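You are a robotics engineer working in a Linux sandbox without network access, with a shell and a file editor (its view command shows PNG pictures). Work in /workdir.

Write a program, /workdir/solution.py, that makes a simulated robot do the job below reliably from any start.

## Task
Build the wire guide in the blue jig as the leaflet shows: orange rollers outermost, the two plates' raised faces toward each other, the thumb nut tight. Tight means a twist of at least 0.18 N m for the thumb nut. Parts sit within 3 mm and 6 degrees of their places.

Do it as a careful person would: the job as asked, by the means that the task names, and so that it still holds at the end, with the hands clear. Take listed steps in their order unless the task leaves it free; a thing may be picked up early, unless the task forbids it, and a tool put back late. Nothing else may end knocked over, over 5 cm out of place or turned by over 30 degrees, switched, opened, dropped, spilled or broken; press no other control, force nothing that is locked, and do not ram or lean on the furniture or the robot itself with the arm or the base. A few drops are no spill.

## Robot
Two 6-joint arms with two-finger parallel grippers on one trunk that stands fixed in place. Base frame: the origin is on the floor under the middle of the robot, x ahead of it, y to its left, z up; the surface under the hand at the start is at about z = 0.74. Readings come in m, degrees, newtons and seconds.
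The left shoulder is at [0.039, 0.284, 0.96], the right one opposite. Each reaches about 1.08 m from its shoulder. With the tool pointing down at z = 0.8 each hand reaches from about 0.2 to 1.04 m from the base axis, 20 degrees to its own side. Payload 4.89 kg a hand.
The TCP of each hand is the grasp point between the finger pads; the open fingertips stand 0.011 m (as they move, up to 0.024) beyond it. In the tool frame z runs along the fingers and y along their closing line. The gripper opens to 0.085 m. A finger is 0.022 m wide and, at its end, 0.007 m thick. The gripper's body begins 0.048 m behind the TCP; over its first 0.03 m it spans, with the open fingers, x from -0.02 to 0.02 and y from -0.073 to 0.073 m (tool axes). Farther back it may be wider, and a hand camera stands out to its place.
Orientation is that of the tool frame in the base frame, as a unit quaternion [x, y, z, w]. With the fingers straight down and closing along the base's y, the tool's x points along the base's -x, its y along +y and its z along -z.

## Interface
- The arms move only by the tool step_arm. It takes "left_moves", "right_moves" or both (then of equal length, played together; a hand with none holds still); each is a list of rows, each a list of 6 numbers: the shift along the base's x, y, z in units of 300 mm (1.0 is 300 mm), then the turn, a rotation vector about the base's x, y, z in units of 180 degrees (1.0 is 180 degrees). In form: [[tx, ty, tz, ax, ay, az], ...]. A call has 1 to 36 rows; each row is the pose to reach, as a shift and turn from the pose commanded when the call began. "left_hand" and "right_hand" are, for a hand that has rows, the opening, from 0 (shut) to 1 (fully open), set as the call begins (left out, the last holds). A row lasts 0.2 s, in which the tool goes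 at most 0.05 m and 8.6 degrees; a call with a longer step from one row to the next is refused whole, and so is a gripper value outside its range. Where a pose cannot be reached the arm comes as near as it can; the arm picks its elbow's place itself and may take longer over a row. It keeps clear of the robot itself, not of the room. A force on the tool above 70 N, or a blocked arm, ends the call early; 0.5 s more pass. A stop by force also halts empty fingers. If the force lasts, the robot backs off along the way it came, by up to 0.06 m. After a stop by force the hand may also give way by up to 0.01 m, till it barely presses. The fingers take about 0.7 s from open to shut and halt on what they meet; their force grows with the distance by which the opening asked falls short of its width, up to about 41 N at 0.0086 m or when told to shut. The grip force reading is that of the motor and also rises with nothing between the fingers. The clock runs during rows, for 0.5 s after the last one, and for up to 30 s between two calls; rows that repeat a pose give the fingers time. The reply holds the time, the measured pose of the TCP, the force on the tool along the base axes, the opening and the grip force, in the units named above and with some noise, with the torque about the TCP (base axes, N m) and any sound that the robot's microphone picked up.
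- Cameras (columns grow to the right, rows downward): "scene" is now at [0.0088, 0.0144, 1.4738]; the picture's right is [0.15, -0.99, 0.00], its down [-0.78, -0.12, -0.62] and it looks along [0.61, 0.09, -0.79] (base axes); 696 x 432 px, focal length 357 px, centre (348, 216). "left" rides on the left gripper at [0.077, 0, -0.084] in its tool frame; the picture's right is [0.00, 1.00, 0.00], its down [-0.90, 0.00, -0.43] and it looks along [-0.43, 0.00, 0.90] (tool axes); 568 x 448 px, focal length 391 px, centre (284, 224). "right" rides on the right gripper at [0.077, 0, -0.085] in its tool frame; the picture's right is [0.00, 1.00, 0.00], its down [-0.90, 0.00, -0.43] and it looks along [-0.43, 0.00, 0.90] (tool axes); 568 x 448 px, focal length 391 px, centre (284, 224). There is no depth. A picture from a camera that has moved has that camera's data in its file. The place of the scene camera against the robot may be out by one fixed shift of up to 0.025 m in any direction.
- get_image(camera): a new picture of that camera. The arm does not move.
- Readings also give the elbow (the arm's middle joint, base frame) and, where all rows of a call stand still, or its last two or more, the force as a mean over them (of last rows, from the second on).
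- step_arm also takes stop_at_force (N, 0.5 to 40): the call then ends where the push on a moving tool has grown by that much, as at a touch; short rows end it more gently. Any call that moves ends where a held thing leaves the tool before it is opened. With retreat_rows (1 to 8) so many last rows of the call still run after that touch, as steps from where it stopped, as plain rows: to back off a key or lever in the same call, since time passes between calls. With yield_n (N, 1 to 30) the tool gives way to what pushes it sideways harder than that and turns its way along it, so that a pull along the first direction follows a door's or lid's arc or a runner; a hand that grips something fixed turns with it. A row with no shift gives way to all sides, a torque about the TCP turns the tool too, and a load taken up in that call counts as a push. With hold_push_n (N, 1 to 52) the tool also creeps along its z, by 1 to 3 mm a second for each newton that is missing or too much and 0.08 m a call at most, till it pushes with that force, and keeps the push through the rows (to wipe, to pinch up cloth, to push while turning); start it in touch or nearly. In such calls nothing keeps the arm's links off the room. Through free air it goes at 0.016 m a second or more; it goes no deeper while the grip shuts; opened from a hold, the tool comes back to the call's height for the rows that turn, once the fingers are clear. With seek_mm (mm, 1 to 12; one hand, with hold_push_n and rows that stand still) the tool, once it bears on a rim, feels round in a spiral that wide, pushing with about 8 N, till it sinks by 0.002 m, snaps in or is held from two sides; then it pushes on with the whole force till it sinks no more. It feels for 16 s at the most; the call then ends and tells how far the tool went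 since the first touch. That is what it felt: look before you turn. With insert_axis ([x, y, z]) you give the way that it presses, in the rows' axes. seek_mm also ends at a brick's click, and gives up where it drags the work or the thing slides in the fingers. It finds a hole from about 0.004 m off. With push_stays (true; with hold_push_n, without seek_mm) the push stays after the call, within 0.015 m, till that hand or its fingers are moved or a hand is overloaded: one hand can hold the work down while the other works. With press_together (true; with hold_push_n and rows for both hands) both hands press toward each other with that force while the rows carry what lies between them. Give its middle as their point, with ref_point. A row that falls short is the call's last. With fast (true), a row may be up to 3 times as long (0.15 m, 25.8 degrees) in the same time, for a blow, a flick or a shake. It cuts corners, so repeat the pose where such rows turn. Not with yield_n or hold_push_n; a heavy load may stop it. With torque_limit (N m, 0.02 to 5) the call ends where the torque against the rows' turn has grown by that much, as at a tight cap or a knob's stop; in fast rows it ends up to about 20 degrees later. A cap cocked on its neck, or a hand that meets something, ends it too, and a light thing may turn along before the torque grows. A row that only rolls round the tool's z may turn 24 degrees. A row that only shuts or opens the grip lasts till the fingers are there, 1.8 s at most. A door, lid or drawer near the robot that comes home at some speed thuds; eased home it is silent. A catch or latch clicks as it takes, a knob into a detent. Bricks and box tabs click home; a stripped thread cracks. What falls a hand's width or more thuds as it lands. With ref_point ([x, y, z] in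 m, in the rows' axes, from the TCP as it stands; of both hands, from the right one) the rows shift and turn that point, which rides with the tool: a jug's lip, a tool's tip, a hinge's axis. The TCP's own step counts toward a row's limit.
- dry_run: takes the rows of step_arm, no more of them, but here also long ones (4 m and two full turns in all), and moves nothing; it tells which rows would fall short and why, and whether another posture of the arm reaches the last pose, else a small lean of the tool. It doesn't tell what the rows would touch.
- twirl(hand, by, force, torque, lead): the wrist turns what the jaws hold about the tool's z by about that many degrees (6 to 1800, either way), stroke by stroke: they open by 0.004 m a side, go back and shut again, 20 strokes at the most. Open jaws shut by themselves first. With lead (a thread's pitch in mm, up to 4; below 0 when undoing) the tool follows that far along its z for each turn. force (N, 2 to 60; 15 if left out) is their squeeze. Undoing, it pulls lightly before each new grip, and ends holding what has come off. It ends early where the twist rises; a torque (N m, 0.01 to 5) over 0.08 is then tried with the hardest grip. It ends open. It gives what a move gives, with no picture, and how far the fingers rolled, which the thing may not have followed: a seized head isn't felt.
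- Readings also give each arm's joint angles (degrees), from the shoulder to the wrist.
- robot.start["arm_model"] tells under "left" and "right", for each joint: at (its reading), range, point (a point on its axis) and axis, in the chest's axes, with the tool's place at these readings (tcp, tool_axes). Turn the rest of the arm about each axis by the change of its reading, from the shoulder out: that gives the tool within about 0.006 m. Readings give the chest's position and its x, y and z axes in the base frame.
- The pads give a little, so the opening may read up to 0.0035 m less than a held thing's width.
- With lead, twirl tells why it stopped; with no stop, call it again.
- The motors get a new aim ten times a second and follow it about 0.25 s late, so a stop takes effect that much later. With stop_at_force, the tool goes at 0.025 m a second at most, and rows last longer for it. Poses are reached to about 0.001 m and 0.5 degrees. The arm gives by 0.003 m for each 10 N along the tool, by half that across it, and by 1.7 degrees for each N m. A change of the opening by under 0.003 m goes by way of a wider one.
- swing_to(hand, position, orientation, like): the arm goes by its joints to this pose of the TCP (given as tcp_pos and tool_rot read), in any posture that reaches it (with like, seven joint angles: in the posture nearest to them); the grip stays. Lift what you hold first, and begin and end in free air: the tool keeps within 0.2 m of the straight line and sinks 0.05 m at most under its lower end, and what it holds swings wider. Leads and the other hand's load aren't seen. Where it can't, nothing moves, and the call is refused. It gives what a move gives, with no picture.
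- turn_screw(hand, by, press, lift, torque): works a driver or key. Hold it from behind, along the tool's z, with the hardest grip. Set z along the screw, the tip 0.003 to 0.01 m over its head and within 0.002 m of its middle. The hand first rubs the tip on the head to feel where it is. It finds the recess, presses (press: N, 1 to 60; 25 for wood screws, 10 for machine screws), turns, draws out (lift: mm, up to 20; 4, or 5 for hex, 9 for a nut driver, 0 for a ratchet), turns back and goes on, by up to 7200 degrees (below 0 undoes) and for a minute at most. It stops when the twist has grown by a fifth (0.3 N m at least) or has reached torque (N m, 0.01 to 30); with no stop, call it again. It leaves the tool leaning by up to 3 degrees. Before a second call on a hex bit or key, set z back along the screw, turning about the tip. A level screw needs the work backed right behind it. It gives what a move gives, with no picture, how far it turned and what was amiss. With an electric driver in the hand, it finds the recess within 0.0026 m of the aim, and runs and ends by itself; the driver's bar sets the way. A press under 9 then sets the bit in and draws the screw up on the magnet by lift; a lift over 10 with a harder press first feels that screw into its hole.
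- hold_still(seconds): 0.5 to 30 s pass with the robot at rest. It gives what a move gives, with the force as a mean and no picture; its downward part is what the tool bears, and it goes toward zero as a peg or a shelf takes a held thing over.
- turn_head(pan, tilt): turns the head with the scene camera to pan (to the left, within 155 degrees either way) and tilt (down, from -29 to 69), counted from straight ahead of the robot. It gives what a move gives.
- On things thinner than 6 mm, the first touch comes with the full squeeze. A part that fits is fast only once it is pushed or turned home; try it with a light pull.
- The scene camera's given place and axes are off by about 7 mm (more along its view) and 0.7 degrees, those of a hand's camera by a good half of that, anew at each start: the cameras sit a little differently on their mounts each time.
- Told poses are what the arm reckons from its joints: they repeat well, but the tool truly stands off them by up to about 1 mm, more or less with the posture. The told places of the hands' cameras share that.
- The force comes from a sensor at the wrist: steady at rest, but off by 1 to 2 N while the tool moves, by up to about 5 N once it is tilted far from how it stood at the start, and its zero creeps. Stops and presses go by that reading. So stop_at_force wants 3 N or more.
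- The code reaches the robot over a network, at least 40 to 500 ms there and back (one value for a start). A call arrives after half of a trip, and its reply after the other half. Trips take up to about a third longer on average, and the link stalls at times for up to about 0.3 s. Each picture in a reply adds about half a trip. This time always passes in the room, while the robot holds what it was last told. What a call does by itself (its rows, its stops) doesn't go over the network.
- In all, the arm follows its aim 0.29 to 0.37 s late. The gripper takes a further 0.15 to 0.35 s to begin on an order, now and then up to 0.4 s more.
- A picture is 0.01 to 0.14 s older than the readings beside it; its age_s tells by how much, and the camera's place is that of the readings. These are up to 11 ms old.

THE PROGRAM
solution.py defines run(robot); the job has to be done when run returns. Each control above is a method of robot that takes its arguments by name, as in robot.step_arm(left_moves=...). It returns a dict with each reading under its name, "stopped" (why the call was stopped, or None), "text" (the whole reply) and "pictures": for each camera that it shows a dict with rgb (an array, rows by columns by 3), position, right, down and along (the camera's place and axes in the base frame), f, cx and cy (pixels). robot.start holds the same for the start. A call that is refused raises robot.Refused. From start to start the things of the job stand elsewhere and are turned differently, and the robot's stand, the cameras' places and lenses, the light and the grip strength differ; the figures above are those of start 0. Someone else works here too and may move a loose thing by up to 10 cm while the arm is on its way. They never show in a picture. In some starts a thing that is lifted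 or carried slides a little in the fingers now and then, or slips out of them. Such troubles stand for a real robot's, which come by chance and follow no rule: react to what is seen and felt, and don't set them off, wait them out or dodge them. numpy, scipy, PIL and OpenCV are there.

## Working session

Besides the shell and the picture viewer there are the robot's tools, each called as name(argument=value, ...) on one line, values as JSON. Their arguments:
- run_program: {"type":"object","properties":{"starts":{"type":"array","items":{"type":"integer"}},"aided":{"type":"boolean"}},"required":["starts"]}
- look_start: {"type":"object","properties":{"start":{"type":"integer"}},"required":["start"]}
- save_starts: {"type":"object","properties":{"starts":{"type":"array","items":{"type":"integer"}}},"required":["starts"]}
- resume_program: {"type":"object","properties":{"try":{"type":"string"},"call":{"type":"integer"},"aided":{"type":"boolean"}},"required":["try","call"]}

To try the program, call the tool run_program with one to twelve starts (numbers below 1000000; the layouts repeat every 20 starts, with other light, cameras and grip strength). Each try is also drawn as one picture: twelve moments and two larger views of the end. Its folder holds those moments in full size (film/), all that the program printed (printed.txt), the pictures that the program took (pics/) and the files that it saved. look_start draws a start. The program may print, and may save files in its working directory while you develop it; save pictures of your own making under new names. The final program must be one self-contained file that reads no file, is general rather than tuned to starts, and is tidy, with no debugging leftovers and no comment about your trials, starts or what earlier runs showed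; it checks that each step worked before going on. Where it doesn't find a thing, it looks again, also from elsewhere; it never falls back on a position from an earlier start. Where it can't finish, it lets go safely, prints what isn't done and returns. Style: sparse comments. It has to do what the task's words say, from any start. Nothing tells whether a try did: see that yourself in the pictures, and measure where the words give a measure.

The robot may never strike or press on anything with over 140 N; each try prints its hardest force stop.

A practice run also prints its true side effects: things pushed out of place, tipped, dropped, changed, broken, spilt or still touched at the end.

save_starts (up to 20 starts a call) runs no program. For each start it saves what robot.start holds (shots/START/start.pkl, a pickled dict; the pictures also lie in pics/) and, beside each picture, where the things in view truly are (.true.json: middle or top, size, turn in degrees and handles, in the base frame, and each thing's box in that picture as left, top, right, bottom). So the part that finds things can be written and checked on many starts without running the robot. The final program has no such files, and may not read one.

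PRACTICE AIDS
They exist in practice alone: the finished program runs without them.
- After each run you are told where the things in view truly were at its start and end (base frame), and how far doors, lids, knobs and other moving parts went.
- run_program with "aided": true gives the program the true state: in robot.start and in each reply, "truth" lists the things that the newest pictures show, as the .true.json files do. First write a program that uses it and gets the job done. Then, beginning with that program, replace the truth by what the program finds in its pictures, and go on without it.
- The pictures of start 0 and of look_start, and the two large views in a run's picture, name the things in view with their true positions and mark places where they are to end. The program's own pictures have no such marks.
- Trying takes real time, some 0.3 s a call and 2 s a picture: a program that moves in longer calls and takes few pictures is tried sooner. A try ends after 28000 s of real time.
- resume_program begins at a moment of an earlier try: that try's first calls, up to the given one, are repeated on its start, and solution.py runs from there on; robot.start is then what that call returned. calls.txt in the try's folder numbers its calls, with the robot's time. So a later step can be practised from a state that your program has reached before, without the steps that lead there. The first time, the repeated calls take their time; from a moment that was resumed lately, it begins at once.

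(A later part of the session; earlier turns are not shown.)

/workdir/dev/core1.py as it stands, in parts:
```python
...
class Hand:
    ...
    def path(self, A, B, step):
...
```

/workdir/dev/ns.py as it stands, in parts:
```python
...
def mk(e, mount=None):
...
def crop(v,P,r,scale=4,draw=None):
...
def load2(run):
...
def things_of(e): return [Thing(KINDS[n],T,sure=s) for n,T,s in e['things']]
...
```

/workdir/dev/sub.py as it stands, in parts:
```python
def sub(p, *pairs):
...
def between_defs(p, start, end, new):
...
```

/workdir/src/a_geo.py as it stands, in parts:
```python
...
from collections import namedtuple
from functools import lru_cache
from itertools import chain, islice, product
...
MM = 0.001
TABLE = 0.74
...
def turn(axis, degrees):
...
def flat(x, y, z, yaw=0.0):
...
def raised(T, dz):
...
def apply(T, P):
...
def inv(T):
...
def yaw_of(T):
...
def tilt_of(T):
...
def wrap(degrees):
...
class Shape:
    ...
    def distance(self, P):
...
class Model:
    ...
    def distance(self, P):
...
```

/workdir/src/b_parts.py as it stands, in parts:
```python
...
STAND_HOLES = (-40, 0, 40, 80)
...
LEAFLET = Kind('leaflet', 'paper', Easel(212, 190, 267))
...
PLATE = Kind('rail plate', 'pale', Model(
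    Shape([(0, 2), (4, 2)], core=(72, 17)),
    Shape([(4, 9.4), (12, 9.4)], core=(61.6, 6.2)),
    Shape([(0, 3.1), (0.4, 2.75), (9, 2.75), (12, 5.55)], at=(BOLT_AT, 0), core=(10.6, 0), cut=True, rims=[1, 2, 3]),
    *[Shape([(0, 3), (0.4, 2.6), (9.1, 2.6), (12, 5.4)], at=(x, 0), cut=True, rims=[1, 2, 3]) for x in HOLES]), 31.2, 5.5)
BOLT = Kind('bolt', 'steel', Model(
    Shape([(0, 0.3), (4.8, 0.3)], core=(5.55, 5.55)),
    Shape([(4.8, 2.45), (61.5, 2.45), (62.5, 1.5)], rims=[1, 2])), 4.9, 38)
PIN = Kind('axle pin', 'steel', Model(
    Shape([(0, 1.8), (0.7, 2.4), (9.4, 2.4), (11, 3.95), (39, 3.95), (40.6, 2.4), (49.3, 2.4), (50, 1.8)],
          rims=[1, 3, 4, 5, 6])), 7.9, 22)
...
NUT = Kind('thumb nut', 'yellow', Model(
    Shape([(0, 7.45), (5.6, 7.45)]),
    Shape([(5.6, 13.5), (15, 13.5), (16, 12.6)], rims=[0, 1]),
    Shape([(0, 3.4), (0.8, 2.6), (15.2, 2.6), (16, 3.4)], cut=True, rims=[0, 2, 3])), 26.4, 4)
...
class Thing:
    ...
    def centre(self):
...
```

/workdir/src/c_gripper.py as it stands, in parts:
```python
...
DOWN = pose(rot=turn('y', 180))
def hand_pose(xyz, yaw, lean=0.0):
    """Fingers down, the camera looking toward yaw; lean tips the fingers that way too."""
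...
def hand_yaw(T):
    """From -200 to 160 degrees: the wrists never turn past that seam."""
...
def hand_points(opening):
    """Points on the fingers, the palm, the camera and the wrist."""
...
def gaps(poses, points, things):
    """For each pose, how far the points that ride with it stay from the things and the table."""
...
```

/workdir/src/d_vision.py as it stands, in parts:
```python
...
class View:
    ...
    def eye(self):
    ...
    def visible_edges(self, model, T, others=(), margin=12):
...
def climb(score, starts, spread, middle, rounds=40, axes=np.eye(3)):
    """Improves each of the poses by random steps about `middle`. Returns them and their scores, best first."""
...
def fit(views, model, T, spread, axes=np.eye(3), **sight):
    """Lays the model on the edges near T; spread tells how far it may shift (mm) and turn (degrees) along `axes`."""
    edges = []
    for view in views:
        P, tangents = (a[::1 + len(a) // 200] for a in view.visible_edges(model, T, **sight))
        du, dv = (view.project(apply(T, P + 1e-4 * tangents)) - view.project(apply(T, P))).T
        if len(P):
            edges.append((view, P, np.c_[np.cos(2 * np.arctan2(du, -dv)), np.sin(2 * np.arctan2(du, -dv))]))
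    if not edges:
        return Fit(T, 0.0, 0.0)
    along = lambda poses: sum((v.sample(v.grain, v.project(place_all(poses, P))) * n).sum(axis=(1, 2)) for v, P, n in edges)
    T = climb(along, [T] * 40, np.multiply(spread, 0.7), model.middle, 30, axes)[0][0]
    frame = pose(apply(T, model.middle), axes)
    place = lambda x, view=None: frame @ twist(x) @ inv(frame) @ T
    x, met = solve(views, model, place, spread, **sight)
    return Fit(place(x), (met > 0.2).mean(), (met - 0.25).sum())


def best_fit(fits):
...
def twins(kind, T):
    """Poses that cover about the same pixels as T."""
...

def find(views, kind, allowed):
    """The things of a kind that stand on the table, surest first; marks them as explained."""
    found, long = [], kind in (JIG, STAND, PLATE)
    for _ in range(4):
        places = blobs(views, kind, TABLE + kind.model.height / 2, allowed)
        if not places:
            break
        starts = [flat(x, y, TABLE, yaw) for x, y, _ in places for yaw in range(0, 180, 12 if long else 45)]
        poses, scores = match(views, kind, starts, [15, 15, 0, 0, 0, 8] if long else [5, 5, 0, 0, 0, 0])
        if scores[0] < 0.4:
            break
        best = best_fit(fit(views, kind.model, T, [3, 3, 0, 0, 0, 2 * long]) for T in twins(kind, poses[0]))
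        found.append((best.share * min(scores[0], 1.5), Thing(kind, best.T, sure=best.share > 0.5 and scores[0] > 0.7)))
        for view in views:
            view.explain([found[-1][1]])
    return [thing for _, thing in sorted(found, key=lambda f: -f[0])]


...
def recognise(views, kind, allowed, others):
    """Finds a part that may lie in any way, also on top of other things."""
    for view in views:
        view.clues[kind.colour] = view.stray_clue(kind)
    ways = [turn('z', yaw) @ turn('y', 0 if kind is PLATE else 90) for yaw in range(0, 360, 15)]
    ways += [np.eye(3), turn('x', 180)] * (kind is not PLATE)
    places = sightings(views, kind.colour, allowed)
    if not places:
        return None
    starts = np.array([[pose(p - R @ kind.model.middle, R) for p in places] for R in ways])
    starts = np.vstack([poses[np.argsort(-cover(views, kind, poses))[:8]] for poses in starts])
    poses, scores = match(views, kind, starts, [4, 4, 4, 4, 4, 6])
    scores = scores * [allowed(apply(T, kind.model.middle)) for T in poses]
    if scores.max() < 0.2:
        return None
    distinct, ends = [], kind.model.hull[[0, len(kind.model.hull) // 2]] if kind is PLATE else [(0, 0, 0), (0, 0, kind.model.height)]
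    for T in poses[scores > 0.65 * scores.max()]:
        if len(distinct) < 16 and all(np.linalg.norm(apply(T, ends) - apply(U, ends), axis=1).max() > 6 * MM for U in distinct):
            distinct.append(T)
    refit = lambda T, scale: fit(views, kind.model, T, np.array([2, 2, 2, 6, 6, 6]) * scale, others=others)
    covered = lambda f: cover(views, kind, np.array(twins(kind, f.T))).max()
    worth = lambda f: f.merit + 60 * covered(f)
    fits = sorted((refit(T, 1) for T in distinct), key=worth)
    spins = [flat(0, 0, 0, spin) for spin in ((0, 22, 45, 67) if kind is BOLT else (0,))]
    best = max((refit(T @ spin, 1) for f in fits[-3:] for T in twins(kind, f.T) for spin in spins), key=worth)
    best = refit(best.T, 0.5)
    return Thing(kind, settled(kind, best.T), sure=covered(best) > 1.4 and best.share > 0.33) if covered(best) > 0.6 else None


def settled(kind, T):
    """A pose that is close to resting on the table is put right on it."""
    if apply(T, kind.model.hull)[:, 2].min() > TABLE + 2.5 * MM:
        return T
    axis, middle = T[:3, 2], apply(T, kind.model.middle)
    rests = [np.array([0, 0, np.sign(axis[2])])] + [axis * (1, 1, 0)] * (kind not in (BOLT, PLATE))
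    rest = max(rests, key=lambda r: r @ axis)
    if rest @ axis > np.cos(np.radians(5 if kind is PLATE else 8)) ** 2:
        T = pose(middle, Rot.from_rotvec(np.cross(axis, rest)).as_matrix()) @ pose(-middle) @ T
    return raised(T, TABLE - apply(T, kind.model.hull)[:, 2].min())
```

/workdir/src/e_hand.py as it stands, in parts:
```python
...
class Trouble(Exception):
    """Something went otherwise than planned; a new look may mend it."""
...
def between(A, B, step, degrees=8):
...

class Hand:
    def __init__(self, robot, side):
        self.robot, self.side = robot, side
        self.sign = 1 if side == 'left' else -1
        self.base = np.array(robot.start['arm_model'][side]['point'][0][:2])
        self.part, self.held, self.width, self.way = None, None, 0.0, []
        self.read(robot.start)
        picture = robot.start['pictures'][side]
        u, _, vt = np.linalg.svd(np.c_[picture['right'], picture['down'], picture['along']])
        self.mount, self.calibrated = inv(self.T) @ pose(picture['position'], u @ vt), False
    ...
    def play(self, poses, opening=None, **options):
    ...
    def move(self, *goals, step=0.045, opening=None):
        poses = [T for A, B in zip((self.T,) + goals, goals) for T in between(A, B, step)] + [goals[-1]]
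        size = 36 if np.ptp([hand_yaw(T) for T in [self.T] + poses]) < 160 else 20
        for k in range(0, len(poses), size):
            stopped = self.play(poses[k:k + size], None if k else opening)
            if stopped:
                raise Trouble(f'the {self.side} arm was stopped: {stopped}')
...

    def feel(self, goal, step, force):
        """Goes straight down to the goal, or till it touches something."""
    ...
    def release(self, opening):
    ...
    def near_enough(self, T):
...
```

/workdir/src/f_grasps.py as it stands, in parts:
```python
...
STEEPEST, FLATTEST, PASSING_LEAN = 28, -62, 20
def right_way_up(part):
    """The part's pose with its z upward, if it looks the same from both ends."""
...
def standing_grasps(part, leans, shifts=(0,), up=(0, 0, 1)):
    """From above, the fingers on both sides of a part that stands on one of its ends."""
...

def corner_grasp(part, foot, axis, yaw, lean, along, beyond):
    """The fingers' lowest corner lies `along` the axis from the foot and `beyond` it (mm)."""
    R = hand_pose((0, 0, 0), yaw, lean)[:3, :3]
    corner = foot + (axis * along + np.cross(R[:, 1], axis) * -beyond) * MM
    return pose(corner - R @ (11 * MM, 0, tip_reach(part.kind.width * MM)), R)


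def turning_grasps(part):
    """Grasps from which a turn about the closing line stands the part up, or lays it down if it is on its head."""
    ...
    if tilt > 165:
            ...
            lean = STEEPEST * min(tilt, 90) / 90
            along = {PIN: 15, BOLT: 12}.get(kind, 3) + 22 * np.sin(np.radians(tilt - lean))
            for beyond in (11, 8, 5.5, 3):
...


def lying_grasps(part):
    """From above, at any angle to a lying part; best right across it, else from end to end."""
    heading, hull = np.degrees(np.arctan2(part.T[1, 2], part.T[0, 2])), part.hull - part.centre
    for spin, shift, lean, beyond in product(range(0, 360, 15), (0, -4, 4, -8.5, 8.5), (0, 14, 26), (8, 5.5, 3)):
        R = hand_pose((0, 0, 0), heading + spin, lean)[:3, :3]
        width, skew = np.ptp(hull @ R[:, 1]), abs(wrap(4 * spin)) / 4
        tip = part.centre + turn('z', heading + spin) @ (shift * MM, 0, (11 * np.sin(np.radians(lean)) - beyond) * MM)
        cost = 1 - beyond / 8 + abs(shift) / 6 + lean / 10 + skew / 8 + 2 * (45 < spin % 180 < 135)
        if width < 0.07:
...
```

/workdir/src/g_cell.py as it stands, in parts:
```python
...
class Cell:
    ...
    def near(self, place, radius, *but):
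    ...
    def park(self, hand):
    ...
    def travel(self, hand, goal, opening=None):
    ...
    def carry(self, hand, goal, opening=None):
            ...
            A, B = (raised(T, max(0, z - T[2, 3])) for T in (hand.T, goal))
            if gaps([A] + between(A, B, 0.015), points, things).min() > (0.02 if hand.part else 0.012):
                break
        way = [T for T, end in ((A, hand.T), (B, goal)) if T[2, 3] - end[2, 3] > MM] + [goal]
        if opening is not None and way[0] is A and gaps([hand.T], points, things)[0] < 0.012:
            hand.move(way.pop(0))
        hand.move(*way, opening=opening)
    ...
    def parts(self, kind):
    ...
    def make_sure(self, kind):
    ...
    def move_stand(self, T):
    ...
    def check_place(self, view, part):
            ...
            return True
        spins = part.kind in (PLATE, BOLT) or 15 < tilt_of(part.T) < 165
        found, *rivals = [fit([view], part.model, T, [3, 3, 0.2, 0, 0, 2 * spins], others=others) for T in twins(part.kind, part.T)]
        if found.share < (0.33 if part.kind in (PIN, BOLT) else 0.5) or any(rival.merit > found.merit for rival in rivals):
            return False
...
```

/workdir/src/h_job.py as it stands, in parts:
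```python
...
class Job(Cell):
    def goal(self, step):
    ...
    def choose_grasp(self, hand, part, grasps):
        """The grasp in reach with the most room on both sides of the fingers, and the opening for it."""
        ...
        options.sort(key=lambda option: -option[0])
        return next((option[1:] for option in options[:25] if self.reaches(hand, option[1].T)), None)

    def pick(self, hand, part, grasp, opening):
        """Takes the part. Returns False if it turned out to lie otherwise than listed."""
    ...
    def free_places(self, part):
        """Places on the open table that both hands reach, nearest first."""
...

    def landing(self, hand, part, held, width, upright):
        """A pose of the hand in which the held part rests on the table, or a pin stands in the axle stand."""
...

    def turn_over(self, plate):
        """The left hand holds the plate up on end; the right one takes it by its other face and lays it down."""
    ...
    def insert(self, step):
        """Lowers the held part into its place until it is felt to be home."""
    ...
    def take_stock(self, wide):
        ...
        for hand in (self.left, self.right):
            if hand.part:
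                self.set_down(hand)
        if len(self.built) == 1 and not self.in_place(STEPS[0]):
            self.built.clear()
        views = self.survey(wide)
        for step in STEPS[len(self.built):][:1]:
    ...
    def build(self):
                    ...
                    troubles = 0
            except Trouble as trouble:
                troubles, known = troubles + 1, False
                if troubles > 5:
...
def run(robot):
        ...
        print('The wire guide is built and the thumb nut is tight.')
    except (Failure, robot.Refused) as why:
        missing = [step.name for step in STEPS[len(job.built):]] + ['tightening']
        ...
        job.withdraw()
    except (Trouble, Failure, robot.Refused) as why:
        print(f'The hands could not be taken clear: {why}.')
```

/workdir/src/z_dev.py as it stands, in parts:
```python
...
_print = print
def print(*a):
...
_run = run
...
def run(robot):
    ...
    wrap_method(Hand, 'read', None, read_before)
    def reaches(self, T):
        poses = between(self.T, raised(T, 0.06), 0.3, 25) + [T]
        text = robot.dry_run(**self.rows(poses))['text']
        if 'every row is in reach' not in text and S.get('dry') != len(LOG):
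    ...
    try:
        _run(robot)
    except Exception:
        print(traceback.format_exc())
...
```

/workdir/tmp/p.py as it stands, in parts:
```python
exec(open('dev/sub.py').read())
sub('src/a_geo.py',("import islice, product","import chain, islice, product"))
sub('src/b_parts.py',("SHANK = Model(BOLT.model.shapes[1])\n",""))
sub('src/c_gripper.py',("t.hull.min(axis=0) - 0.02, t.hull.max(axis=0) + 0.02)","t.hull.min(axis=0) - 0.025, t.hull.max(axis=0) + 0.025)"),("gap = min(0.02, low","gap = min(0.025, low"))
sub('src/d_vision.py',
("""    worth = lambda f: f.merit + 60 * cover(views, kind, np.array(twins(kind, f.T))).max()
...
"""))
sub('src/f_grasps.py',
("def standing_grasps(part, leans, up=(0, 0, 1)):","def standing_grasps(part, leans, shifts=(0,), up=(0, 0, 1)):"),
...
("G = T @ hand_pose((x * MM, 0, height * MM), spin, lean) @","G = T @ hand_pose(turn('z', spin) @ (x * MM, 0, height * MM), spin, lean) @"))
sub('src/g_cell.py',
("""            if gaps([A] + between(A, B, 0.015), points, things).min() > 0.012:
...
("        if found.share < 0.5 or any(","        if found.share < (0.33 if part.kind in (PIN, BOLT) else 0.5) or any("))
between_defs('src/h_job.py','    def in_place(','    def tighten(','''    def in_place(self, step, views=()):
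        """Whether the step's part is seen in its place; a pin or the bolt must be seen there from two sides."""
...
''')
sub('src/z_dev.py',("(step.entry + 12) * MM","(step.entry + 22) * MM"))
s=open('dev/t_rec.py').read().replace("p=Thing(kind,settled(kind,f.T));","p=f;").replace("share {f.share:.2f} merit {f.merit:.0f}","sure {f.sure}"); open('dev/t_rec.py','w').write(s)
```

```bash
cd /workdir; cat > tmp/t1.py <<'E'
import sys; sys.path.insert(0,'/workdir/dev')
from ns import *
ims=[]
for run,n in [('017_start8',25),('017_start8',30),('017_start8',40),('017_start8',78),('017_start8',88),('017_start8',131),('017_start15',25),('017_start5',91)]:
    e=load2(run)[n-1]; v=mk(e); ts=things_of(e)
    part=[t for t in ts if t.kind is BOLT][0]
    others=[t for t in ts if t is not part and t.kind is not LEAFLET and t.model.distance(apply(inv(t.T),part.centre))<0.06]
    fs=[fit([v],part.model,T,[3,3,0.2,0,0,2],others=others) for T in twins(BOLT,part.T)]
    print(run,n,e['tag'],[(round(f.share,2),round(f.merit,1)) for f in fs])
    P=apply(fs[0].T,v.visible_edges(part.model,fs[0].T,others=others)[0])
    ims.append(crop(v,part.centre,90,2.2,P))
W=4
while len(ims)%W: ims.append(ims[0]*0)
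cv2.imwrite('tmp/m.png',np.vstack([np.hstack(ims[i:i+W]) for i in range(0,len(ims),W)])[...,::-1])
E
python3 tmp/t1.py; grep -h "dry" runs/017_start15/out.txt | cut -c1-700
```

```text
017_start8 25 pick [(np.float64(0.41), np.float64(1.1)), (np.float64(0.57), np.float64(11.4))]
017_start8 30 pick [(np.float64(0.41), np.float64(5.9)), (np.float64(0.54), np.float64(12.1))]
017_start8 40 pick [(np.float64(0.3), np.float64(-5.2)), (np.float64(0.36), np.float64(7.1))]
017_start8 78 pick [(np.float64(0.32), np.float64(-5.3)), (np.float64(0.39), np.float64(10.4))]
017_start8 88 pick [(np.float64(0.35), np.float64(-2.1)), (np.float64(0.39), np.float64(10.8))]
017_start8 131 pick [(np.float64(0.38), np.float64(-2.0)), (np.float64(0.43), np.float64(6.9))]
017_start15 25 pick [(np.float64(0.39), np.float64(1.4)), (np.float64(0.45), np.float64(12.0))]
017_start5 91 pick [(np.float64(0.41), np.float64(14.8)), (np.float64(0.35), np.float64(8.9))]
    dry left 9 [ 0.72 -0.02  0.79] -91 [ 0.83 -0.09  0.78] 75 'left hand would fall short: row 5, 6, 7, 8 (row 5: joint 3 at its end (1 is at the shoulder); short by 0.019 m and 25.0 degrees; another posture of the arm reaches the last pose)'
    dry left 7 [ 0.83 -0.08  0.83] 75 [ 0.82 -0.11  0.79] -46 'left hand would fall short: row 1, 2, 3, 4, 5, 6, 7 (row 1: joint 3 at its end (1 is at the shoulder); short by 0.002 m and 7.0 degrees; another posture of the arm reaches the last pose)'
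```

View /workdir/tmp/m.png

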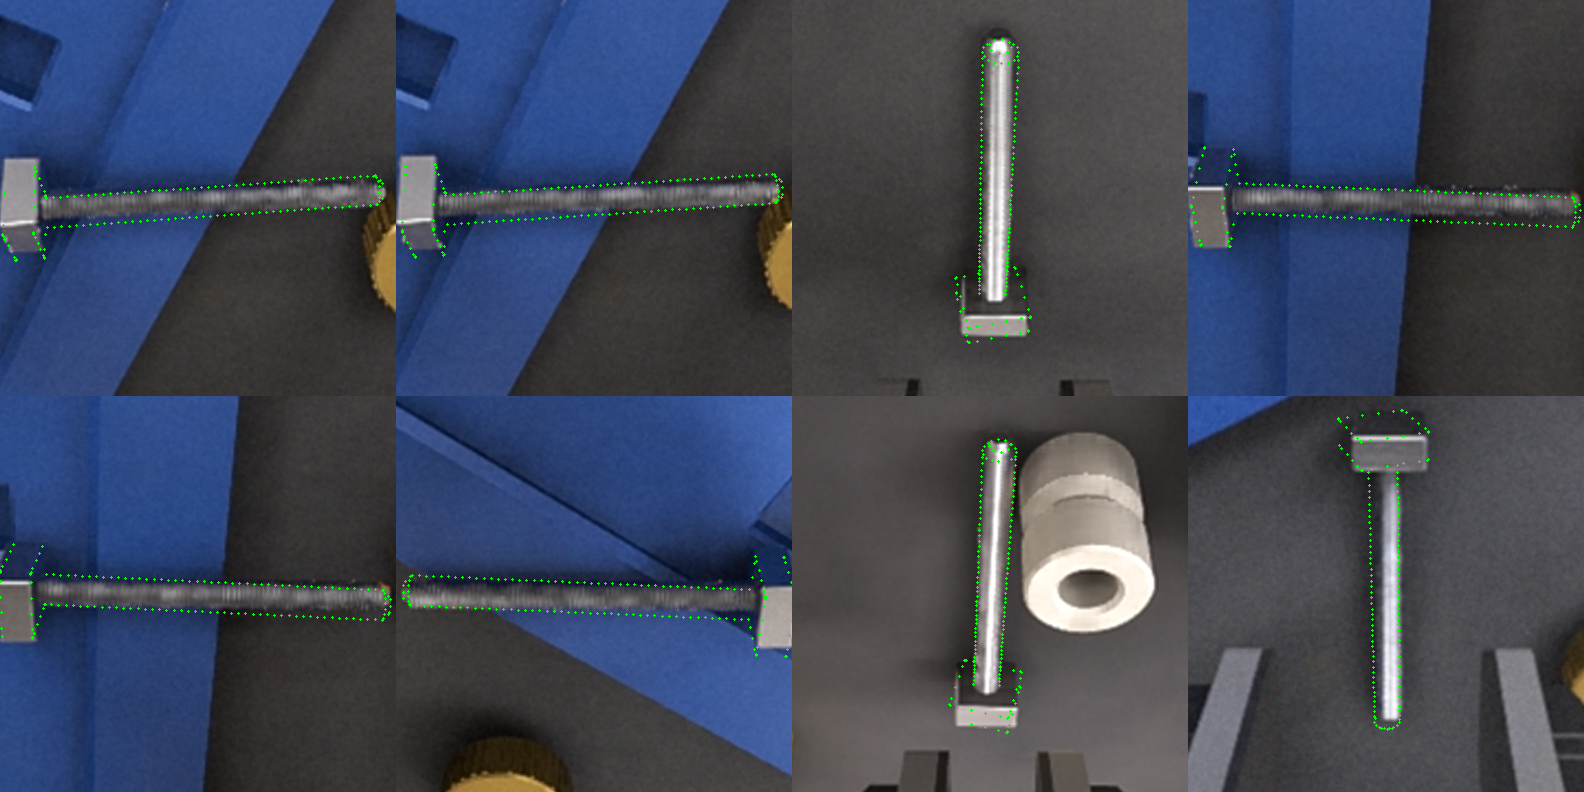

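```bash
cd /workdir; cat > tmp/t2.py <<'E'
import sys; sys.path.insert(0,'/workdir/dev')
from ns import *
ims=[]
for run,n in [('017_start8',51),('017_start8',104),('017_start8',142),('017_start19',26),('017_start19',52),('017_start19',105),('017_start15',31),('017_start5',42),('017_start5',119),('017_start8',52),('017_start19',27),('017_start5',43)]:
    e=load2(run)[n-1]; v=mk(e); ts=things_of(e)
    part=[t for t in ts if t.kind is BOLT][0]
    tr=[u for u in e['truth'] if 'bolt' in u['name']][0]
    if n==51: print(tr)
    T0=fit([v],part.model,part.T,[3,3,0.2,0,0,2]).T
    fs=[fit([v],part.model,T0@flat(0,0,0,s),[.5,.5,0.2,0,0,4]) for s in range(0,90,10)]
    b=best_fit(fs)
    print(run,n,e['tag'],'est',round(yaw_of(part.T)%90,1),'true',tr['yaw']%90 if 'yaw' in tr else None,'best',round(yaw_of(b.T)%90,1),[round(float(f.merit)) for f in fs])
    P=apply(b.T,v.visible_edges(part.model,b.T)[0])
    ims.append(crop(v,part.T[:3,3],45,4,P))
W=4
while len(ims)%W: ims.append(ims[0]*0)
cv2.imwrite('tmp/m.png',np.vstack([np.hstack(ims[i:i+W]) for i in range(0,len(ims),W)])[...,::-1])
E
python3 tmp/t2.py
```

```text
{'name': 'square head bolt', 'centre': [0.569, 0.351, 0.771], 'size': [0.012, 0.012, 0.063], 'yaw': 111.0, 'tilt': 0, 'foot_top_z': [0.74, 0.803]}
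017_start8 51 pick est 89.8 true 21.0 best 20.3 [79, 81, 80, 78, 66, 60, 56, 54, 58]
017_start8 104 pick est 78.2 true 23.0 best 24.2 [60, 71, 74, 74, 74, 73, 65, 57, 57]
017_start8 142 pick est 68.4 true 62.0 best 62.6 [82, 81, 72, 58, 56, 60, 64, 81, 81]
017_start19 26 pick est 38.0 true 23.0 best 23.5 [83, 83, 73, 55, 58, 60, 69, 83, 83]
017_start19 52 pick est 17.9 true 10.0 best 10.8 [90, 90, 80, 67, 67, 67, 67, 89, 90]
017_start19 105 pick est 23.4 true 16.0 best 17.6 [92, 92, 85, 67, 67, 70, 70, 85, 91]
017_start15 31 pick est 23.3 true 22.0 best 23.3 [78, 78, 66, 61, 65, 61, 62, 77, 77]
017_start5 42 pick est 1.3 true 87.0 best 84.1 [52, 52, 51, 48, 42, 42, 48, 50, 53]
017_start5 119 pick est 17.8 true 16.0 best 16.7 [74, 75, 71, 58, 60, 59, 63, 67, 74]
017_start8 52 check_hold est 0.3 true 19.0 best 18.9 [4, 15, 16, 5, 5, -1, 0, 1, 4]
017_start19 27 check_hold est 89.8 true 82.0 best 81.3 [17, 17, 5, 1, 1, 2, 14, 16, 17]
017_start5 43 check_hold est 89.8 true 88.0 best 87.8 [13, 12, 11, 7, 7, 2, 0, 11, 12]
```

View /workdir/tmp/m.png

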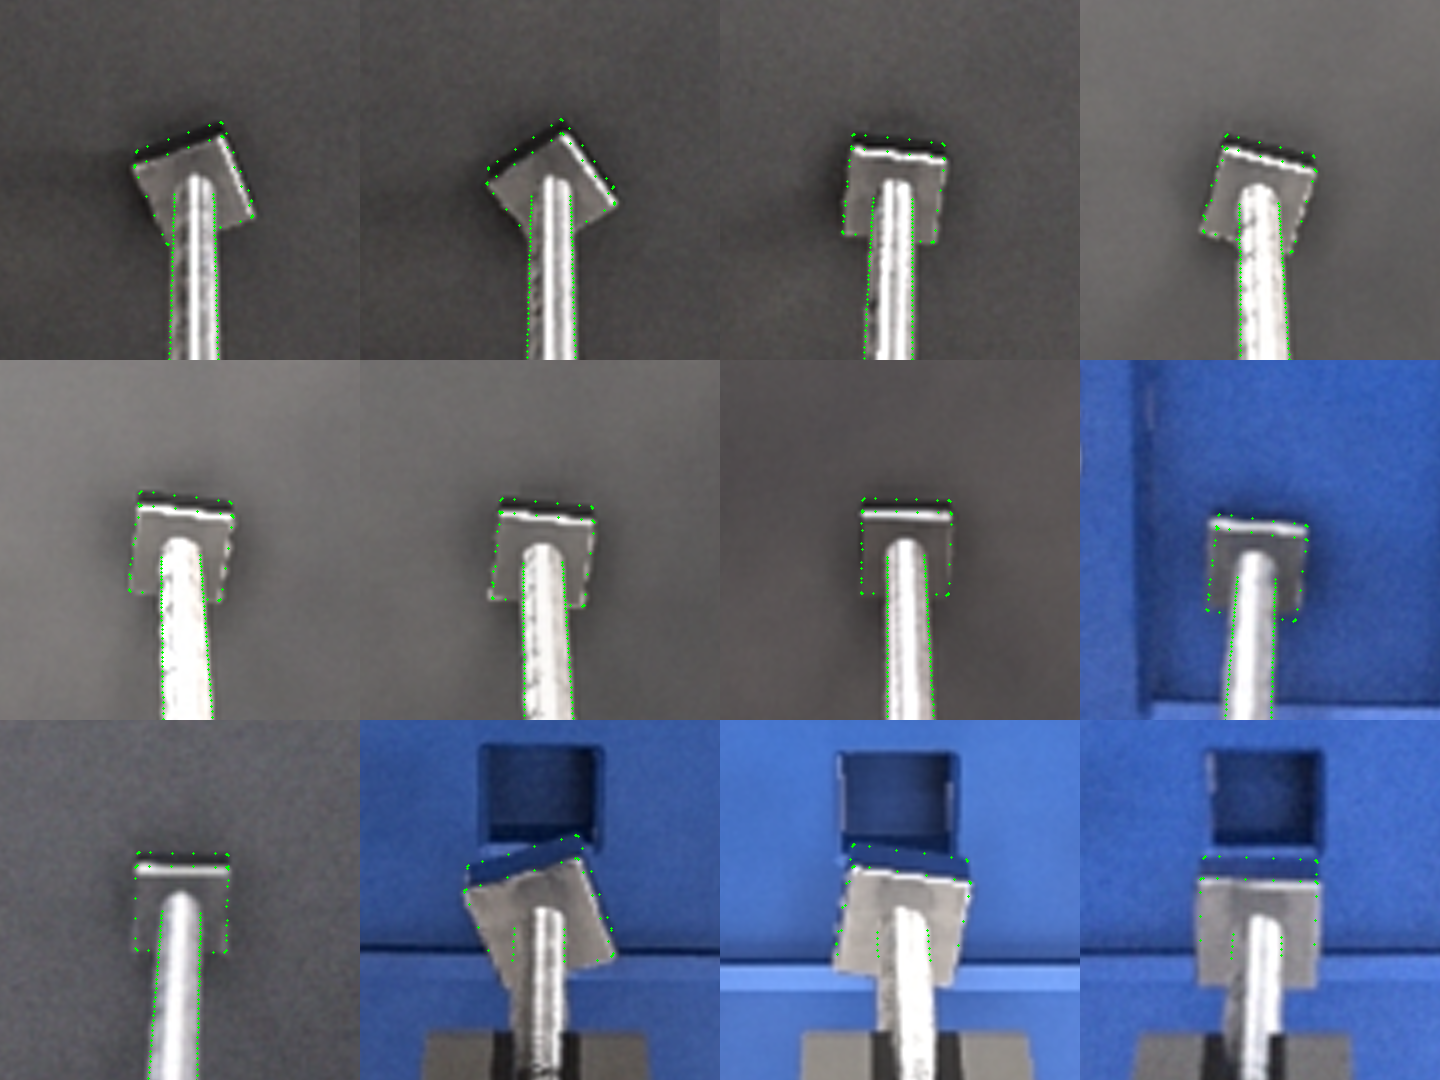

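```bash
cd /workdir; cat > tmp/t3.py <<'E'
import sys; sys.path.insert(0,'/workdir/dev')
from ns import *
ims=[]
L=load2('017_start11')
for n in (80,91,92,93,94,112,121,122,123,124):
    e=L[n-1]; v=mk(e); ts=things_of(e)
    if n==80: print([u for u in e['truth'] if 'pin' in u['name']], [(t.kind.name,t.centre.round(3)) for t in ts])
    ims.append(crop(v,(0.61,0.178,0.78),110,1.6))
W=5
while len(ims)%W: ims.append(ims[0]*0)
cv2.imwrite('tmp/m.png',np.vstack([np.hstack(ims[i:i+W]) for i in range(0,len(ims),W)])[...,::-1])
E
python3 tmp/t3.py
```

```text
[{'name': 'axle pin', 'centre': [0.61, 0.125, 0.781], 'size': [0.008, 0.008, 0.05], 'yaw': -120.0, 'tilt': 0, 'foot_top_z': [0.756, 0.806]}, {'name': 'axle pin', 'centre': [0.61, 0.146, 0.781], 'size': [0.008, 0.008, 0.05], 'yaw': -103.0, 'tilt': 180, 'foot_top_z': [0.756, 0.806]}, {'name': 'axle pin', 'centre': [0.609, 0.168, 0.781], 'size': [0.008, 0.008, 0.05], 'yaw': 132.0, 'tilt': 180, 'foot_top_z': [0.756, 0.806]}, {'name': 'axle pin', 'centre': [0.613, 0.179, 0.786], 'size': [0.008, 0.008, 0.05], 'yaw': -115.0, 'tilt': 25, 'foot_top_z': [0.761, 0.811]}] [('leaflet', array([0.882, 0.167, 0.874])), ('jig', array([0.61 , 0.18 , 0.751])), ('axle stand', array([ 0.632, -0.049,  0.75 ])), ('bolt', array([0.61 , 0.22 , 0.781])), ('rail plate', array([0.61 , 0.18 , 0.762])), ('axle pin', array([0.61 , 0.125, 0.781])), ('axle pin', array([0.61 , 0.146, 0.781])), ('axle pin', array([0.61 , 0.168, 0.781])), ('rail plate', array([0.669, 0.37 , 0.746])), ('orange roller', array([ 0.689, -0.197,  0.752])), ('orange roller', array([0.682, 0.176, 0.752])), ('spacer', array([ 0.723, -0.077,  0.753])), ('thumb nut', array([ 0.641, -0.245,  0.748])), ('white roller', array([ 0.503, -0.055,  0.752])), ('white roller', array([0.519, 0.082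, 0.752]))]
```

View /workdir/tmp/m.png

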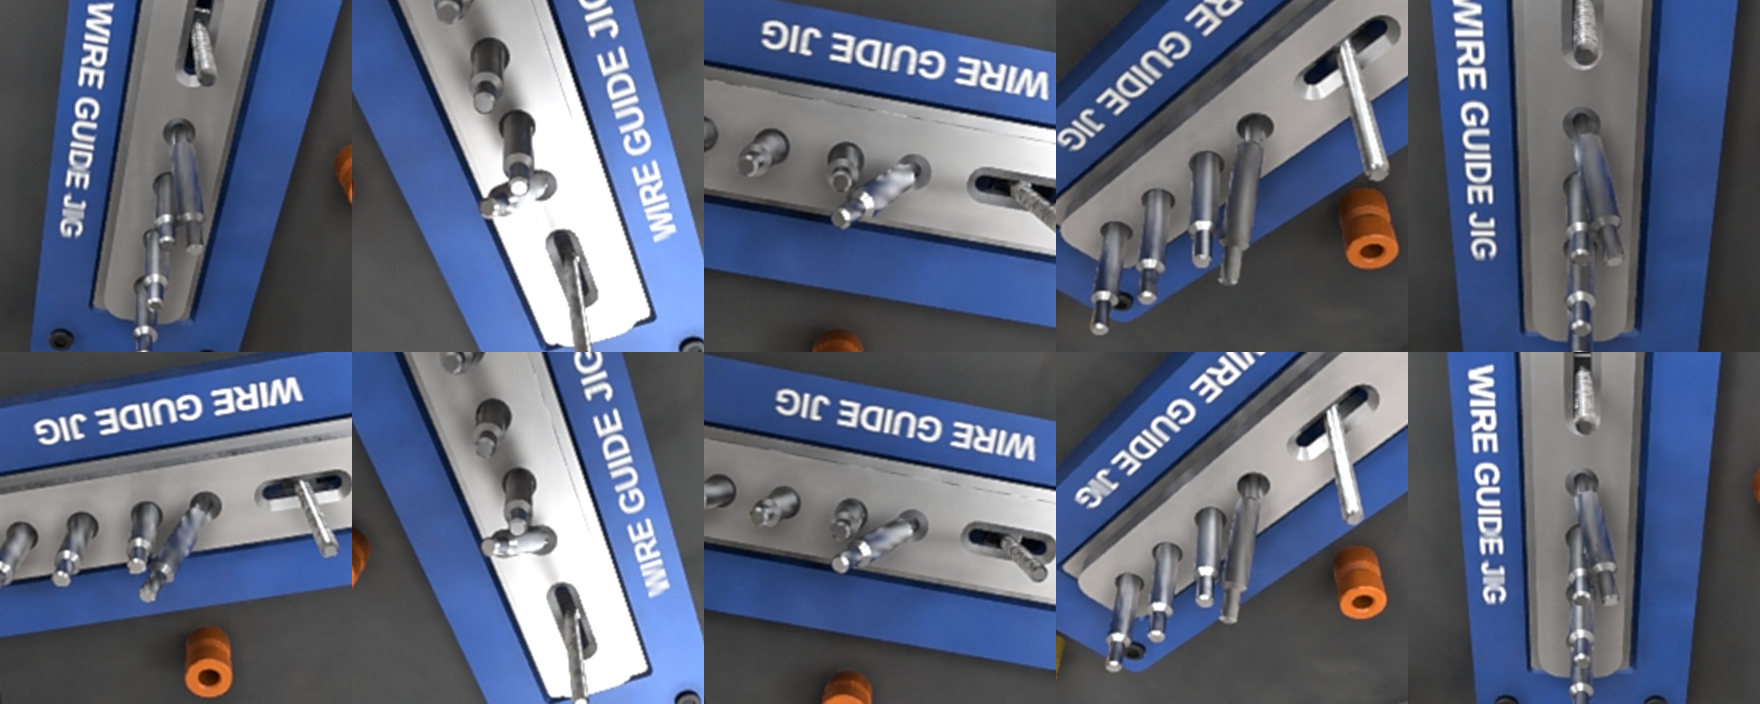

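```bash
cd /workdir; rm -rf tmp/src_017; cp -r src tmp/src_017; cat > tmp/e1.py <<'E'
import sys; sys.path.insert(0,'/workdir/dev')
from sub import *
# vision
sub('src/d_vision.py',
('''def find(views, kind, allowed):''','''def spins(kind, T):
    """The turns about its own axis that a bolt may have; a lying one rests on a flat of its head."""
    if kind is not BOLT:
        return [T]
    angles = (0, 22, -22, 45) if abs(T[2, 2]) > 0.6 else [wrap(4 * np.degrees(np.arctan2(T[2, 1], T[2, 0]))) / 4]
    return [T @ flat(0, 0, 0, angle) for angle in angles]


def find(views, kind, allowed):'''),
('''    ways += [np.eye(3), turn('x', 180)] * (kind is not PLATE)
''','''    ways += [np.eye(3), turn('x', 180)] * (kind is not PLATE)
    ways += [turn('z', yaw) @ turn('y', tilt) for yaw in range(0, 360, 30) for tilt in (25, 55) if kind in (PIN, BOLT)]
    sunk = lambda T: -min(t.model.distance(apply(inv(t.T) @ T, kind.model.body)).min() for t in others) if others else 0
'''),
('''    scores = scores * [allowed(apply(T, kind.model.middle)) for T in poses]
''','''    scores = scores * [allowed(apply(T, kind.model.middle)) and sunk(T) < 6 * MM for T in poses]
'''),
('''    worth = lambda f: f.merit + 60 * covered(f)
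    fits = sorted((refit(T, 1) for T in distinct), key=worth)
    spins = [flat(0, 0, 0, spin) for spin in ((0, 22, 45, 67) if kind is BOLT else (0,))]
    best = max((refit(T @ spin, 1) for f in fits[-3:] for T in twins(kind, f.T) for spin in spins), key=worth)
    best = refit(best.T, 0.5)
''','''    worth = lambda f: f.merit + 60 * covered(f) - 40 * max(sunk(f.T) / MM - 2, 0)
    fits = sorted((refit(T, 1) for T in distinct), key=worth)
    best = max((refit(S, 1) for f in fits[-3:] for T in twins(kind, f.T) for S in spins(kind, T)), key=worth)
    best = refit(spins(kind, best.T)[0], 0.5)
'''),
('''    rests = [np.array([0, 0, np.sign(axis[2])])] + [axis * (1, 1, 0)] * (kind not in (BOLT, PLATE))
''','''    rests = [np.array([0, 0, np.sign(axis[2])])] + [np.r_[axis[:2], -0.06 * (kind is BOLT)]] * (kind is not PLATE)
'''))
sub('src/g_cell.py',
('''        spins = part.kind in (PLATE, BOLT) or 15 < tilt_of(part.T) < 165
        found, *rivals = [fit([view], part.model, T, [3, 3, 0.2, 0, 0, 2 * spins], others=others) for T in twins(part.kind, part.T)]
''','''        spread = [3, 3, 0.2, 0, 0, 3 if part.kind is BOLT else 2 if part.kind is PLATE or 15 < tilt_of(part.T) < 165 else 0]
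        found, *rivals = [best_fit(fit([view], part.model, S, spread, others=others) for S in spins(part.kind, T))
                          for T in twins(part.kind, part.T)]
'''),
('''            if gaps([A] + between(A, B, 0.015), points, things).min() > (0.02 if hand.part else 0.012):
                break
        way = [T for T, end in ((A, hand.T), (B, goal)) if T[2, 3] - end[2, 3] > MM] + [goal]
        if opening is not None and way[0] is A and gaps([hand.T], points, things)[0] < 0.012:
''','''            way = [A, *hand.upright(A), *hand.upright(B), B]
            if gaps([A] + along(way, 0.015), points, things).min() > (0.02 if hand.part else 0.012):
                break
        way = way[int(A[2, 3] - hand.T[2, 3] < MM):] + [goal] * int(B[2, 3] - goal[2, 3] > MM)
        if opening is not None and way[0] is A and gaps([hand.T], points, things)[0] < 0.012:
'''))
sub('src/e_hand.py',
('''class Hand:
''','''def along(way, step, degrees=8):
    return [T for A, B in zip(way, way[1:]) for T in between(A, B, step, degrees)]


class Hand:
'''),
('''        poses = [T for A, B in zip((self.T,) + goals, goals) for T in between(A, B, step)] + [goals[-1]]
''','''        poses = along([self.T, *goals], step) + [goals[-1]]
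'''),
('''    def reaches(self, T):
        poses = between(self.T, raised(T, 0.06), 0.3, 25) + [T]
''','''    def upright(self, T):
        """The pose, if one is needed, in which a hand that lies flat at T stands up for its travel."""
        out = T[:2, 3] - self.base
        return [hand_pose((*self.base + out * min(1, 0.78 / np.linalg.norm(out)), T[2, 3]), hand_yaw(T))] if T[2, 2] > -0.8 else []

    def reaches(self, T):
        above = raised(T, 0.06)
        poses = along([self.T, *self.upright(self.T), *self.upright(above), above], 0.3, 25) + [T]
'''))
sub('src/d_vision.py',
('''    along = lambda poses: sum(''','''    aligned = lambda poses: sum('''),
('''    T = climb(along, [T] * 40''','''    T = climb(aligned, [T] * 40'''))
sub('src/f_grasps.py',
('''def corner_grasp(part, foot, axis, yaw, lean, along, beyond):
    """The fingers' lowest corner lies `along` the axis from the foot and `beyond` it (mm)."""''','''def corner_grasp(part, foot, axis, yaw, lean, height, beyond):
    """The fingers' lowest corner lies `height` along the axis from the foot and `beyond` the axis (mm)."""'''),
('(axis * along + ','(axis * height + '),
('            along = {PIN: 15','            height = {PIN: 15'),
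('lean, along, beyond)\n                yield','lean, height, beyond)\n                yield'),
('''    """From above, at any angle to a lying part; best right across it, else from end to end."""
    heading, hull = np.degrees(np.arctan2(part.T[1, 2], part.T[0, 2])), part.hull - part.centre
    for spin, shift, lean, beyond in product(range(0, 360, 15), (0, -4, 4, -8.5, 8.5), (0, 14, 26), (8, 5.5, 3)):
        R = hand_pose((0, 0, 0), heading + spin, lean)[:3, :3]
        width, skew = np.ptp(hull @ R[:, 1]), abs(wrap(4 * spin)) / 4
        tip = part.centre + turn('z', heading + spin) @ (shift * MM, 0, (11 * np.sin(np.radians(lean)) - beyond) * MM)
''','''    """From above, at any angle to a lying part; best right across it, else from end to end. A steep one by its top."""
    heading, hull = np.degrees(np.arctan2(part.T[1, 2], part.T[0, 2])), part.hull
    if part.kind in (PIN, BOLT) and abs(part.T[2, 2]) > 0.7:
        hull = hull[hull[:, 2] > hull[:, 2].max() - 0.014]
    centre = (hull.min(axis=0) + hull.max(axis=0)) / 2 if len(hull) < len(part.hull) else part.centre
    for spin, shift, lean, beyond in product(range(0, 360, 15), (0, -4, 4, -8.5, 8.5), (0, 14, 26), (8, 5.5, 3)):
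        R = hand_pose((0, 0, 0), heading + spin, lean)[:3, :3]
        width, skew = np.ptp(hull @ R[:, 1]), abs(wrap(4 * spin)) / 4
        tip = centre + turn('z', heading + spin) @ (shift * MM, 0, (11 * np.sin(np.radians(lean)) - beyond) * MM)
'''))
sub('src/z_dev.py',
('''        poses = between(self.T, raised(T, 0.06), 0.3, 25) + [T]
''','''        above = raised(T, 0.06)
        poses = along([self.T, *self.upright(self.T), *self.upright(above), above], 0.3, 25) + [T]
'''))
E
python3 tmp/e1.py; cat dev/rec.sh dev/mkrec.py; ls dev
```

```text
#!/bin/bash
cd /workdir; export OMP_NUM_THREADS=1 OPENBLAS_NUM_THREADS=1
PART=0 python3 dev/t_rec.py "$@" > tmp/r0.txt & PART=1 python3 dev/t_rec.py "$@" > tmp/r1.txt; wait; sort tmp/r0.txt tmp/r1.txt
exec(open('/workdir/dev/ns.py').read())
import re
cases=[]
for run in sys.argv[1:]:
  for d in sorted(glob.glob(f'runs/{run}_*')):
    r=d[5:]
    if not os.path.exists(d+'/log.pkl'): continue
    L=load(r); out=open(d+'/out.txt').read()
    un=lambda e:dict(e,pic=dict(e['pic'],rgb=cv2.imdecode(e['pic']['rgb'],1)))
    sv=[e for e in L if e['tag']=='survey'][:6]; table=ConvexHull(np.vstack([mk(un(e),L[-1]['mount'] if L[-1]['side']=='left' else None).table_points() for e in sv])).equations
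    if r=='012_start13': cases+=[dict(run=r,n=k,kind='axle pin',place=np.array([0.61,0.196,0.772]),es=L[k:k+2],table=table) for k in (54,72)]
    for m in re.finditer(r'examine #(\d+) ([a-z ]+?) \[ *([-\d.]+) +([-\d.]+) +([-\d.]+) *\]',out):
        n=int(m[1]); k=n
        while k>0 and L[k-1]['tag']=='examine' and n-k<8: k-=1
        prev=[int(x) for x in re.findall(r'examine #(\d+)',out) if int(x)<n]; k=max([k]+prev)
        es=L[k:min(k+4,n)]
        if es: cases.append(dict(run=r,n=k,kind=m[2],place=np.array([float(m[i]) for i in (3,4,5)]),es=es,table=table))
pickle.dump(cases,open(f'tmp/rec_{sys.argv[1]}.pkl','wb')); print(len(cases))
base.py
brief.sh
core1.py
dims.py
exp1.py
exp2.py
exp3.py
geo.py
hand.py
logs.py
mk.py
mkcal.py
mkrec.py
models.py
mont.py
ns.py
rec.sh
rect.py
sub.py
t1.py
t10.py
t11.py
t12.py
t13.py
t14.py
t2.py
t3.py
t4.py
t5.py
t6.py
t7.py
t8.py
t9.py
t_rec.py
t_survey.py
view.py
vision.py
```

```bash
cd /workdir; cat > tmp/e2.py <<'E'
import sys; sys.path.insert(0,'/workdir/dev')
from sub import *
between_defs('src/h_job.py','    def landing(','    def turn_over(','''    def landing(self, hand, upright):
        """A pose of the hand in which the held part rests on the table, or a pin stands in the axle stand."""
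        part, kind, axis = hand.part, hand.part.kind, DOWN[:3, :3] @ hand.held[:3, 2]
        if upright:
            turns = [] if abs(axis[1]) > 0.2 else [0] if kind in (BOLT, NUT) else [0, 180]
        else:
            turns = [] if abs(axis[1]) > 0.98 or kind is PLATE else [90, -90]
        leans = wrap(np.degrees(np.arctan2(axis[0], axis[2])) + np.array(turns))
        leans = [lean for lean in leans if FLATTEST - 7 < lean < STEEPEST + 4] + ([] if upright else [0])
        if upright and kind is PIN:
            taken = [t.slot[0, 3] / MM for t in self.parts(PIN) if t.slot is not None]
            places = [apply(self.stand.T, (x * MM, 0, 4 * MM)) for x in STAND_HOLES if not np.isclose(x, taken).any()]
            places.sort(key=lambda place: np.linalg.norm(place[:2] - self.left.base))
        else:
            places = self.free_places(part)[:40:2]
        points, things = hand_points(round(hand.width + 10 * MM, 3)), self.things(part)
        for lean in leans:
            options = []
            for rank, place in enumerate(places):
                outward = np.degrees(np.arctan2(*(place[:2] - hand.base)[::-1]))
                # A flat hand must lie across the arm, or the wrist would come down on the table.
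                yaws = [outward + side + d for side in (90, -90) for d in range(-30, 31, 10)] if lean < -35 else range(-120, 121, 20)
                for yaw in yaws:
                    P = hand_pose((0, 0, 0), yaw, lean)
                    T = P @ hand.held
                    lowest = min(apply(T, part.model.hull)[:, 2].min(), np.inf if upright else apply(P, points)[:, 2].min())
                    P[:3, 3] = place - (*apply(T, part.model.middle)[:2], lowest)
                    foot_astray = 0 if upright else abs(np.degrees(np.arctan2(-T[1, 2], -T[0, 2])) + 30) / 40
                    if hand.near_enough(P):
                        options.append((rank / 2 + foot_astray + abs(wrap(yaw - hand_yaw(hand.T))) / 90, P))
            for _, P in sorted(options, key=lambda option: option[0])[:200]:
                if (gaps([raised(P, 5 * MM), raised(P, 0.012)], points, things) > (2.5 * MM, 8 * MM)).all() and self.reaches(hand, P):
                    return P
        return None

    def set_down(self, hand):
        """Stands the held part up if it can, else lays it down; failing that, lowers it where it is."""
        part, P = hand.part, self.landing(hand, True)
        upright = P is not None
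        racked = upright and part.kind is PIN
        P = P if upright else self.landing(hand, False)
        if P is None:
            P = raised(hand.T, TABLE - part.hull[:, 2].min())
        else:
            self.travel(hand, raised(P, 0.028 if racked else 0.014))
        hand.feel(raised(P, -5 * MM), 2 * MM, 4)
        short = hand.T[2, 3] - P[2, 3]
        if racked and short > 8 * MM:
            hand.play([hand.T] * 2, hold_push_n=6, seek_mm=4, insert_axis=[0, 0, -1])
            short = hand.T[2, 3] - P[2, 3]
        hand.release(hand.width + 10 * MM)
        hand.move(raised(hand.T, 0.05), step=0.012)
        part.T, part.sure = settled(part.kind, raised(part.T, -short)), upright and short < 8 * MM
        if racked and not part.sure:
            raise Trouble('the pin did not go into the axle stand')
        if racked:
            part.slot = flat(min(STAND_HOLES, key=lambda x: abs(x * MM - apply(inv(self.stand.T), part.centre)[0])) * MM, 0, 4 * MM)
            self.move_stand(self.stand.T)

    def rearrange(self, part, clear_round=True):
        """Stands a fallen part up, or takes it to where the left hand can do more with it, or moves what is in the way."""
        if not part.sure:
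            return self.make_sure(part.kind)
        tilt = tilt_of(right_way_up(part))
        on_end = abs(tilt - 90) > (35 if part.kind is PLATE else 75)
        choices = [(self.left, turning_grasps(part))] if tilt > 15 and part.kind is not PLATE else []
        for hand in (self.left, self.right):
            choices.append((hand, standing_grasps(part, (0, 12, 24, -15), (0, -5, 5)) if on_end else lying_grasps(part)))
        for hand, grasps in choices:
            if choice := self.choose_grasp(hand, part, grasps):
                return self.pick(hand, part, *choice) and self.set_down(hand)
        neighbours = [t for t in self.near(part.centre, 0.06, part) if t in self.loose and t.slot is None]
        if not (clear_round and neighbours):
            raise Trouble(f'neither hand can get at the {part.kind.name}')
        self.rearrange(min(neighbours, key=lambda t: t.model.distance(apply(inv(t.T), part.centre))), False)

''')
sub('src/h_job.py',
('for option in options[:25] if','for option in options[:12] + options[12:300:8] if'),
('            except Trouble as trouble:\n                troubles, known','            except (Trouble, self.robot.Refused) as trouble:\n                troubles, known'),
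('''            if hand.part:
                self.set_down(hand)
            self.park(hand)
''','''            if hand.part:
                with suppress(Trouble):
                    self.set_down(hand)
            self.park(hand)
'''),
('    except (Failure, robot.Refused) as why:','    except Exception as why:'),
('    except (Trouble, Failure, robot.Refused) as why:','    except (Trouble, robot.Refused) as why:'))
sub('src/a_geo.py',('from functools import','from contextlib import suppress\nfrom functools import'))
sub('src/z_dev.py',("    try:\n        _run(robot)","""    _build = Job.build
    def build(j):
        try: _build(j)
        except Failure: raise
        except Exception:
            print(traceback.format_exc()); _print('CRASH'); raise
    Job.build = build
    try:
        _run(robot)"""))
E
python3 tmp/e2.py; grep -n '\] \* (' src/[a-y]*.py; cat dev/t_rec.py; python3 dev/mkrec.py 017; ls -la tmp/rec_*
```

```text
src/d_vision.py:260:        area = stats[1:, cv2.CC_STAT_AREA] * (np.linalg.norm(P - view.eye, axis=1) / view.f) ** 2
src/d_vision.py:322:    ways += [np.eye(3), turn('x', 180)] * (kind is not PLATE)
src/d_vision.py:352:    rests = [np.array([0, 0, np.sign(axis[2])])] + [np.r_[axis[:2], -0.06 * (kind is BOLT)]] * (kind is not PLATE)
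src/f_grasps.py:44:    for T in [part.T] + [turned(kind, part.T, FLIP)] * (kind not in (BOLT, NUT)):
exec(open('/workdir/dev/ns.py').read())
def unpack(e):
    e=dict(e); e['pic']=dict(e['pic']); e['pic']['rgb']=cv2.imdecode(e['pic']['rgb'],cv2.IMREAD_COLOR); return e
seen=set(); part=int(os.environ.get('PART',-1))
for i,c in enumerate(pickle.load(open(f'tmp/rec_{sys.argv[1]}.pkl','rb'))):
    if len(sys.argv)>2 and c['kind'] not in sys.argv[2:] and f"{c['run']}#{c['n']}" not in sys.argv[2:]: continue
    key=(c['run'],c['kind'],tuple(np.round(c['place'],2)))
    if key in seen: continue
    seen.add(key)
    if part>=0 and len(seen)%2!=part: continue
    t0=time.time(); kind=KINDS[c['kind']]; es=[unpack(e) for e in c['es']]; th=things_of(es[0]); vs=[mk(e) for e in es]; place=c['place']
    on=lambda p,m=0.015:(p[...,:2]@c['table'][:,:2].T+c['table'][:,2]).max(axis=-1)<-m
    for v in vs: v.explain(th); v.confine(on)
    others=[t for t in th if t.kind is not LEAFLET and t.model.distance(apply(inv(t.T),place))<0.08]
    f=recognise(vs,kind,lambda p:on(p) and np.linalg.norm(p-place)<0.14,others)
    tr=[t for e in es for t in e['truth'] if NAME[t['name']] is kind and not any(u.kind is kind and np.linalg.norm(u.centre-t['centre'])<0.008 for u in th)]
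    t=min(tr,key=lambda t:np.linalg.norm(place-t['centre'])) if tr else None
    s=f"{c['run']}#{c['n']} {c['kind']} v{len(vs)}: "+(f"z {t['centre'][2]} tilt {t['tilt']} d {np.linalg.norm(place-t['centre'])*1000:.0f}" if t else 'absent')
    if f:
        p=f; cv=max(cover(vs,kind,np.array(twins(kind,f.T))))
        s+=f' -> sure {f.sure} cover {cv:.1f} tilt {tilt_of(p.T):.0f} at {np.linalg.norm(p.centre-place)*1000:.0f}'+(f" err {np.linalg.norm(p.centre-t['centre'])*1000:.1f}" if t else f' {p.centre.round(3)}')
    print(s,f'({time.time()-t0:.1f}s)',flush=True)
83
-rw-r--r-- 1 agent agent  31779939 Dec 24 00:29 tmp/rec_012.pkl
-rw-r--r-- 1 agent agent 206138461 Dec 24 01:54 tmp/rec_016.pkl
-rw-r--r-- 1 agent agent 106474748 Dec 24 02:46 tmp/rec_017.pkl
```

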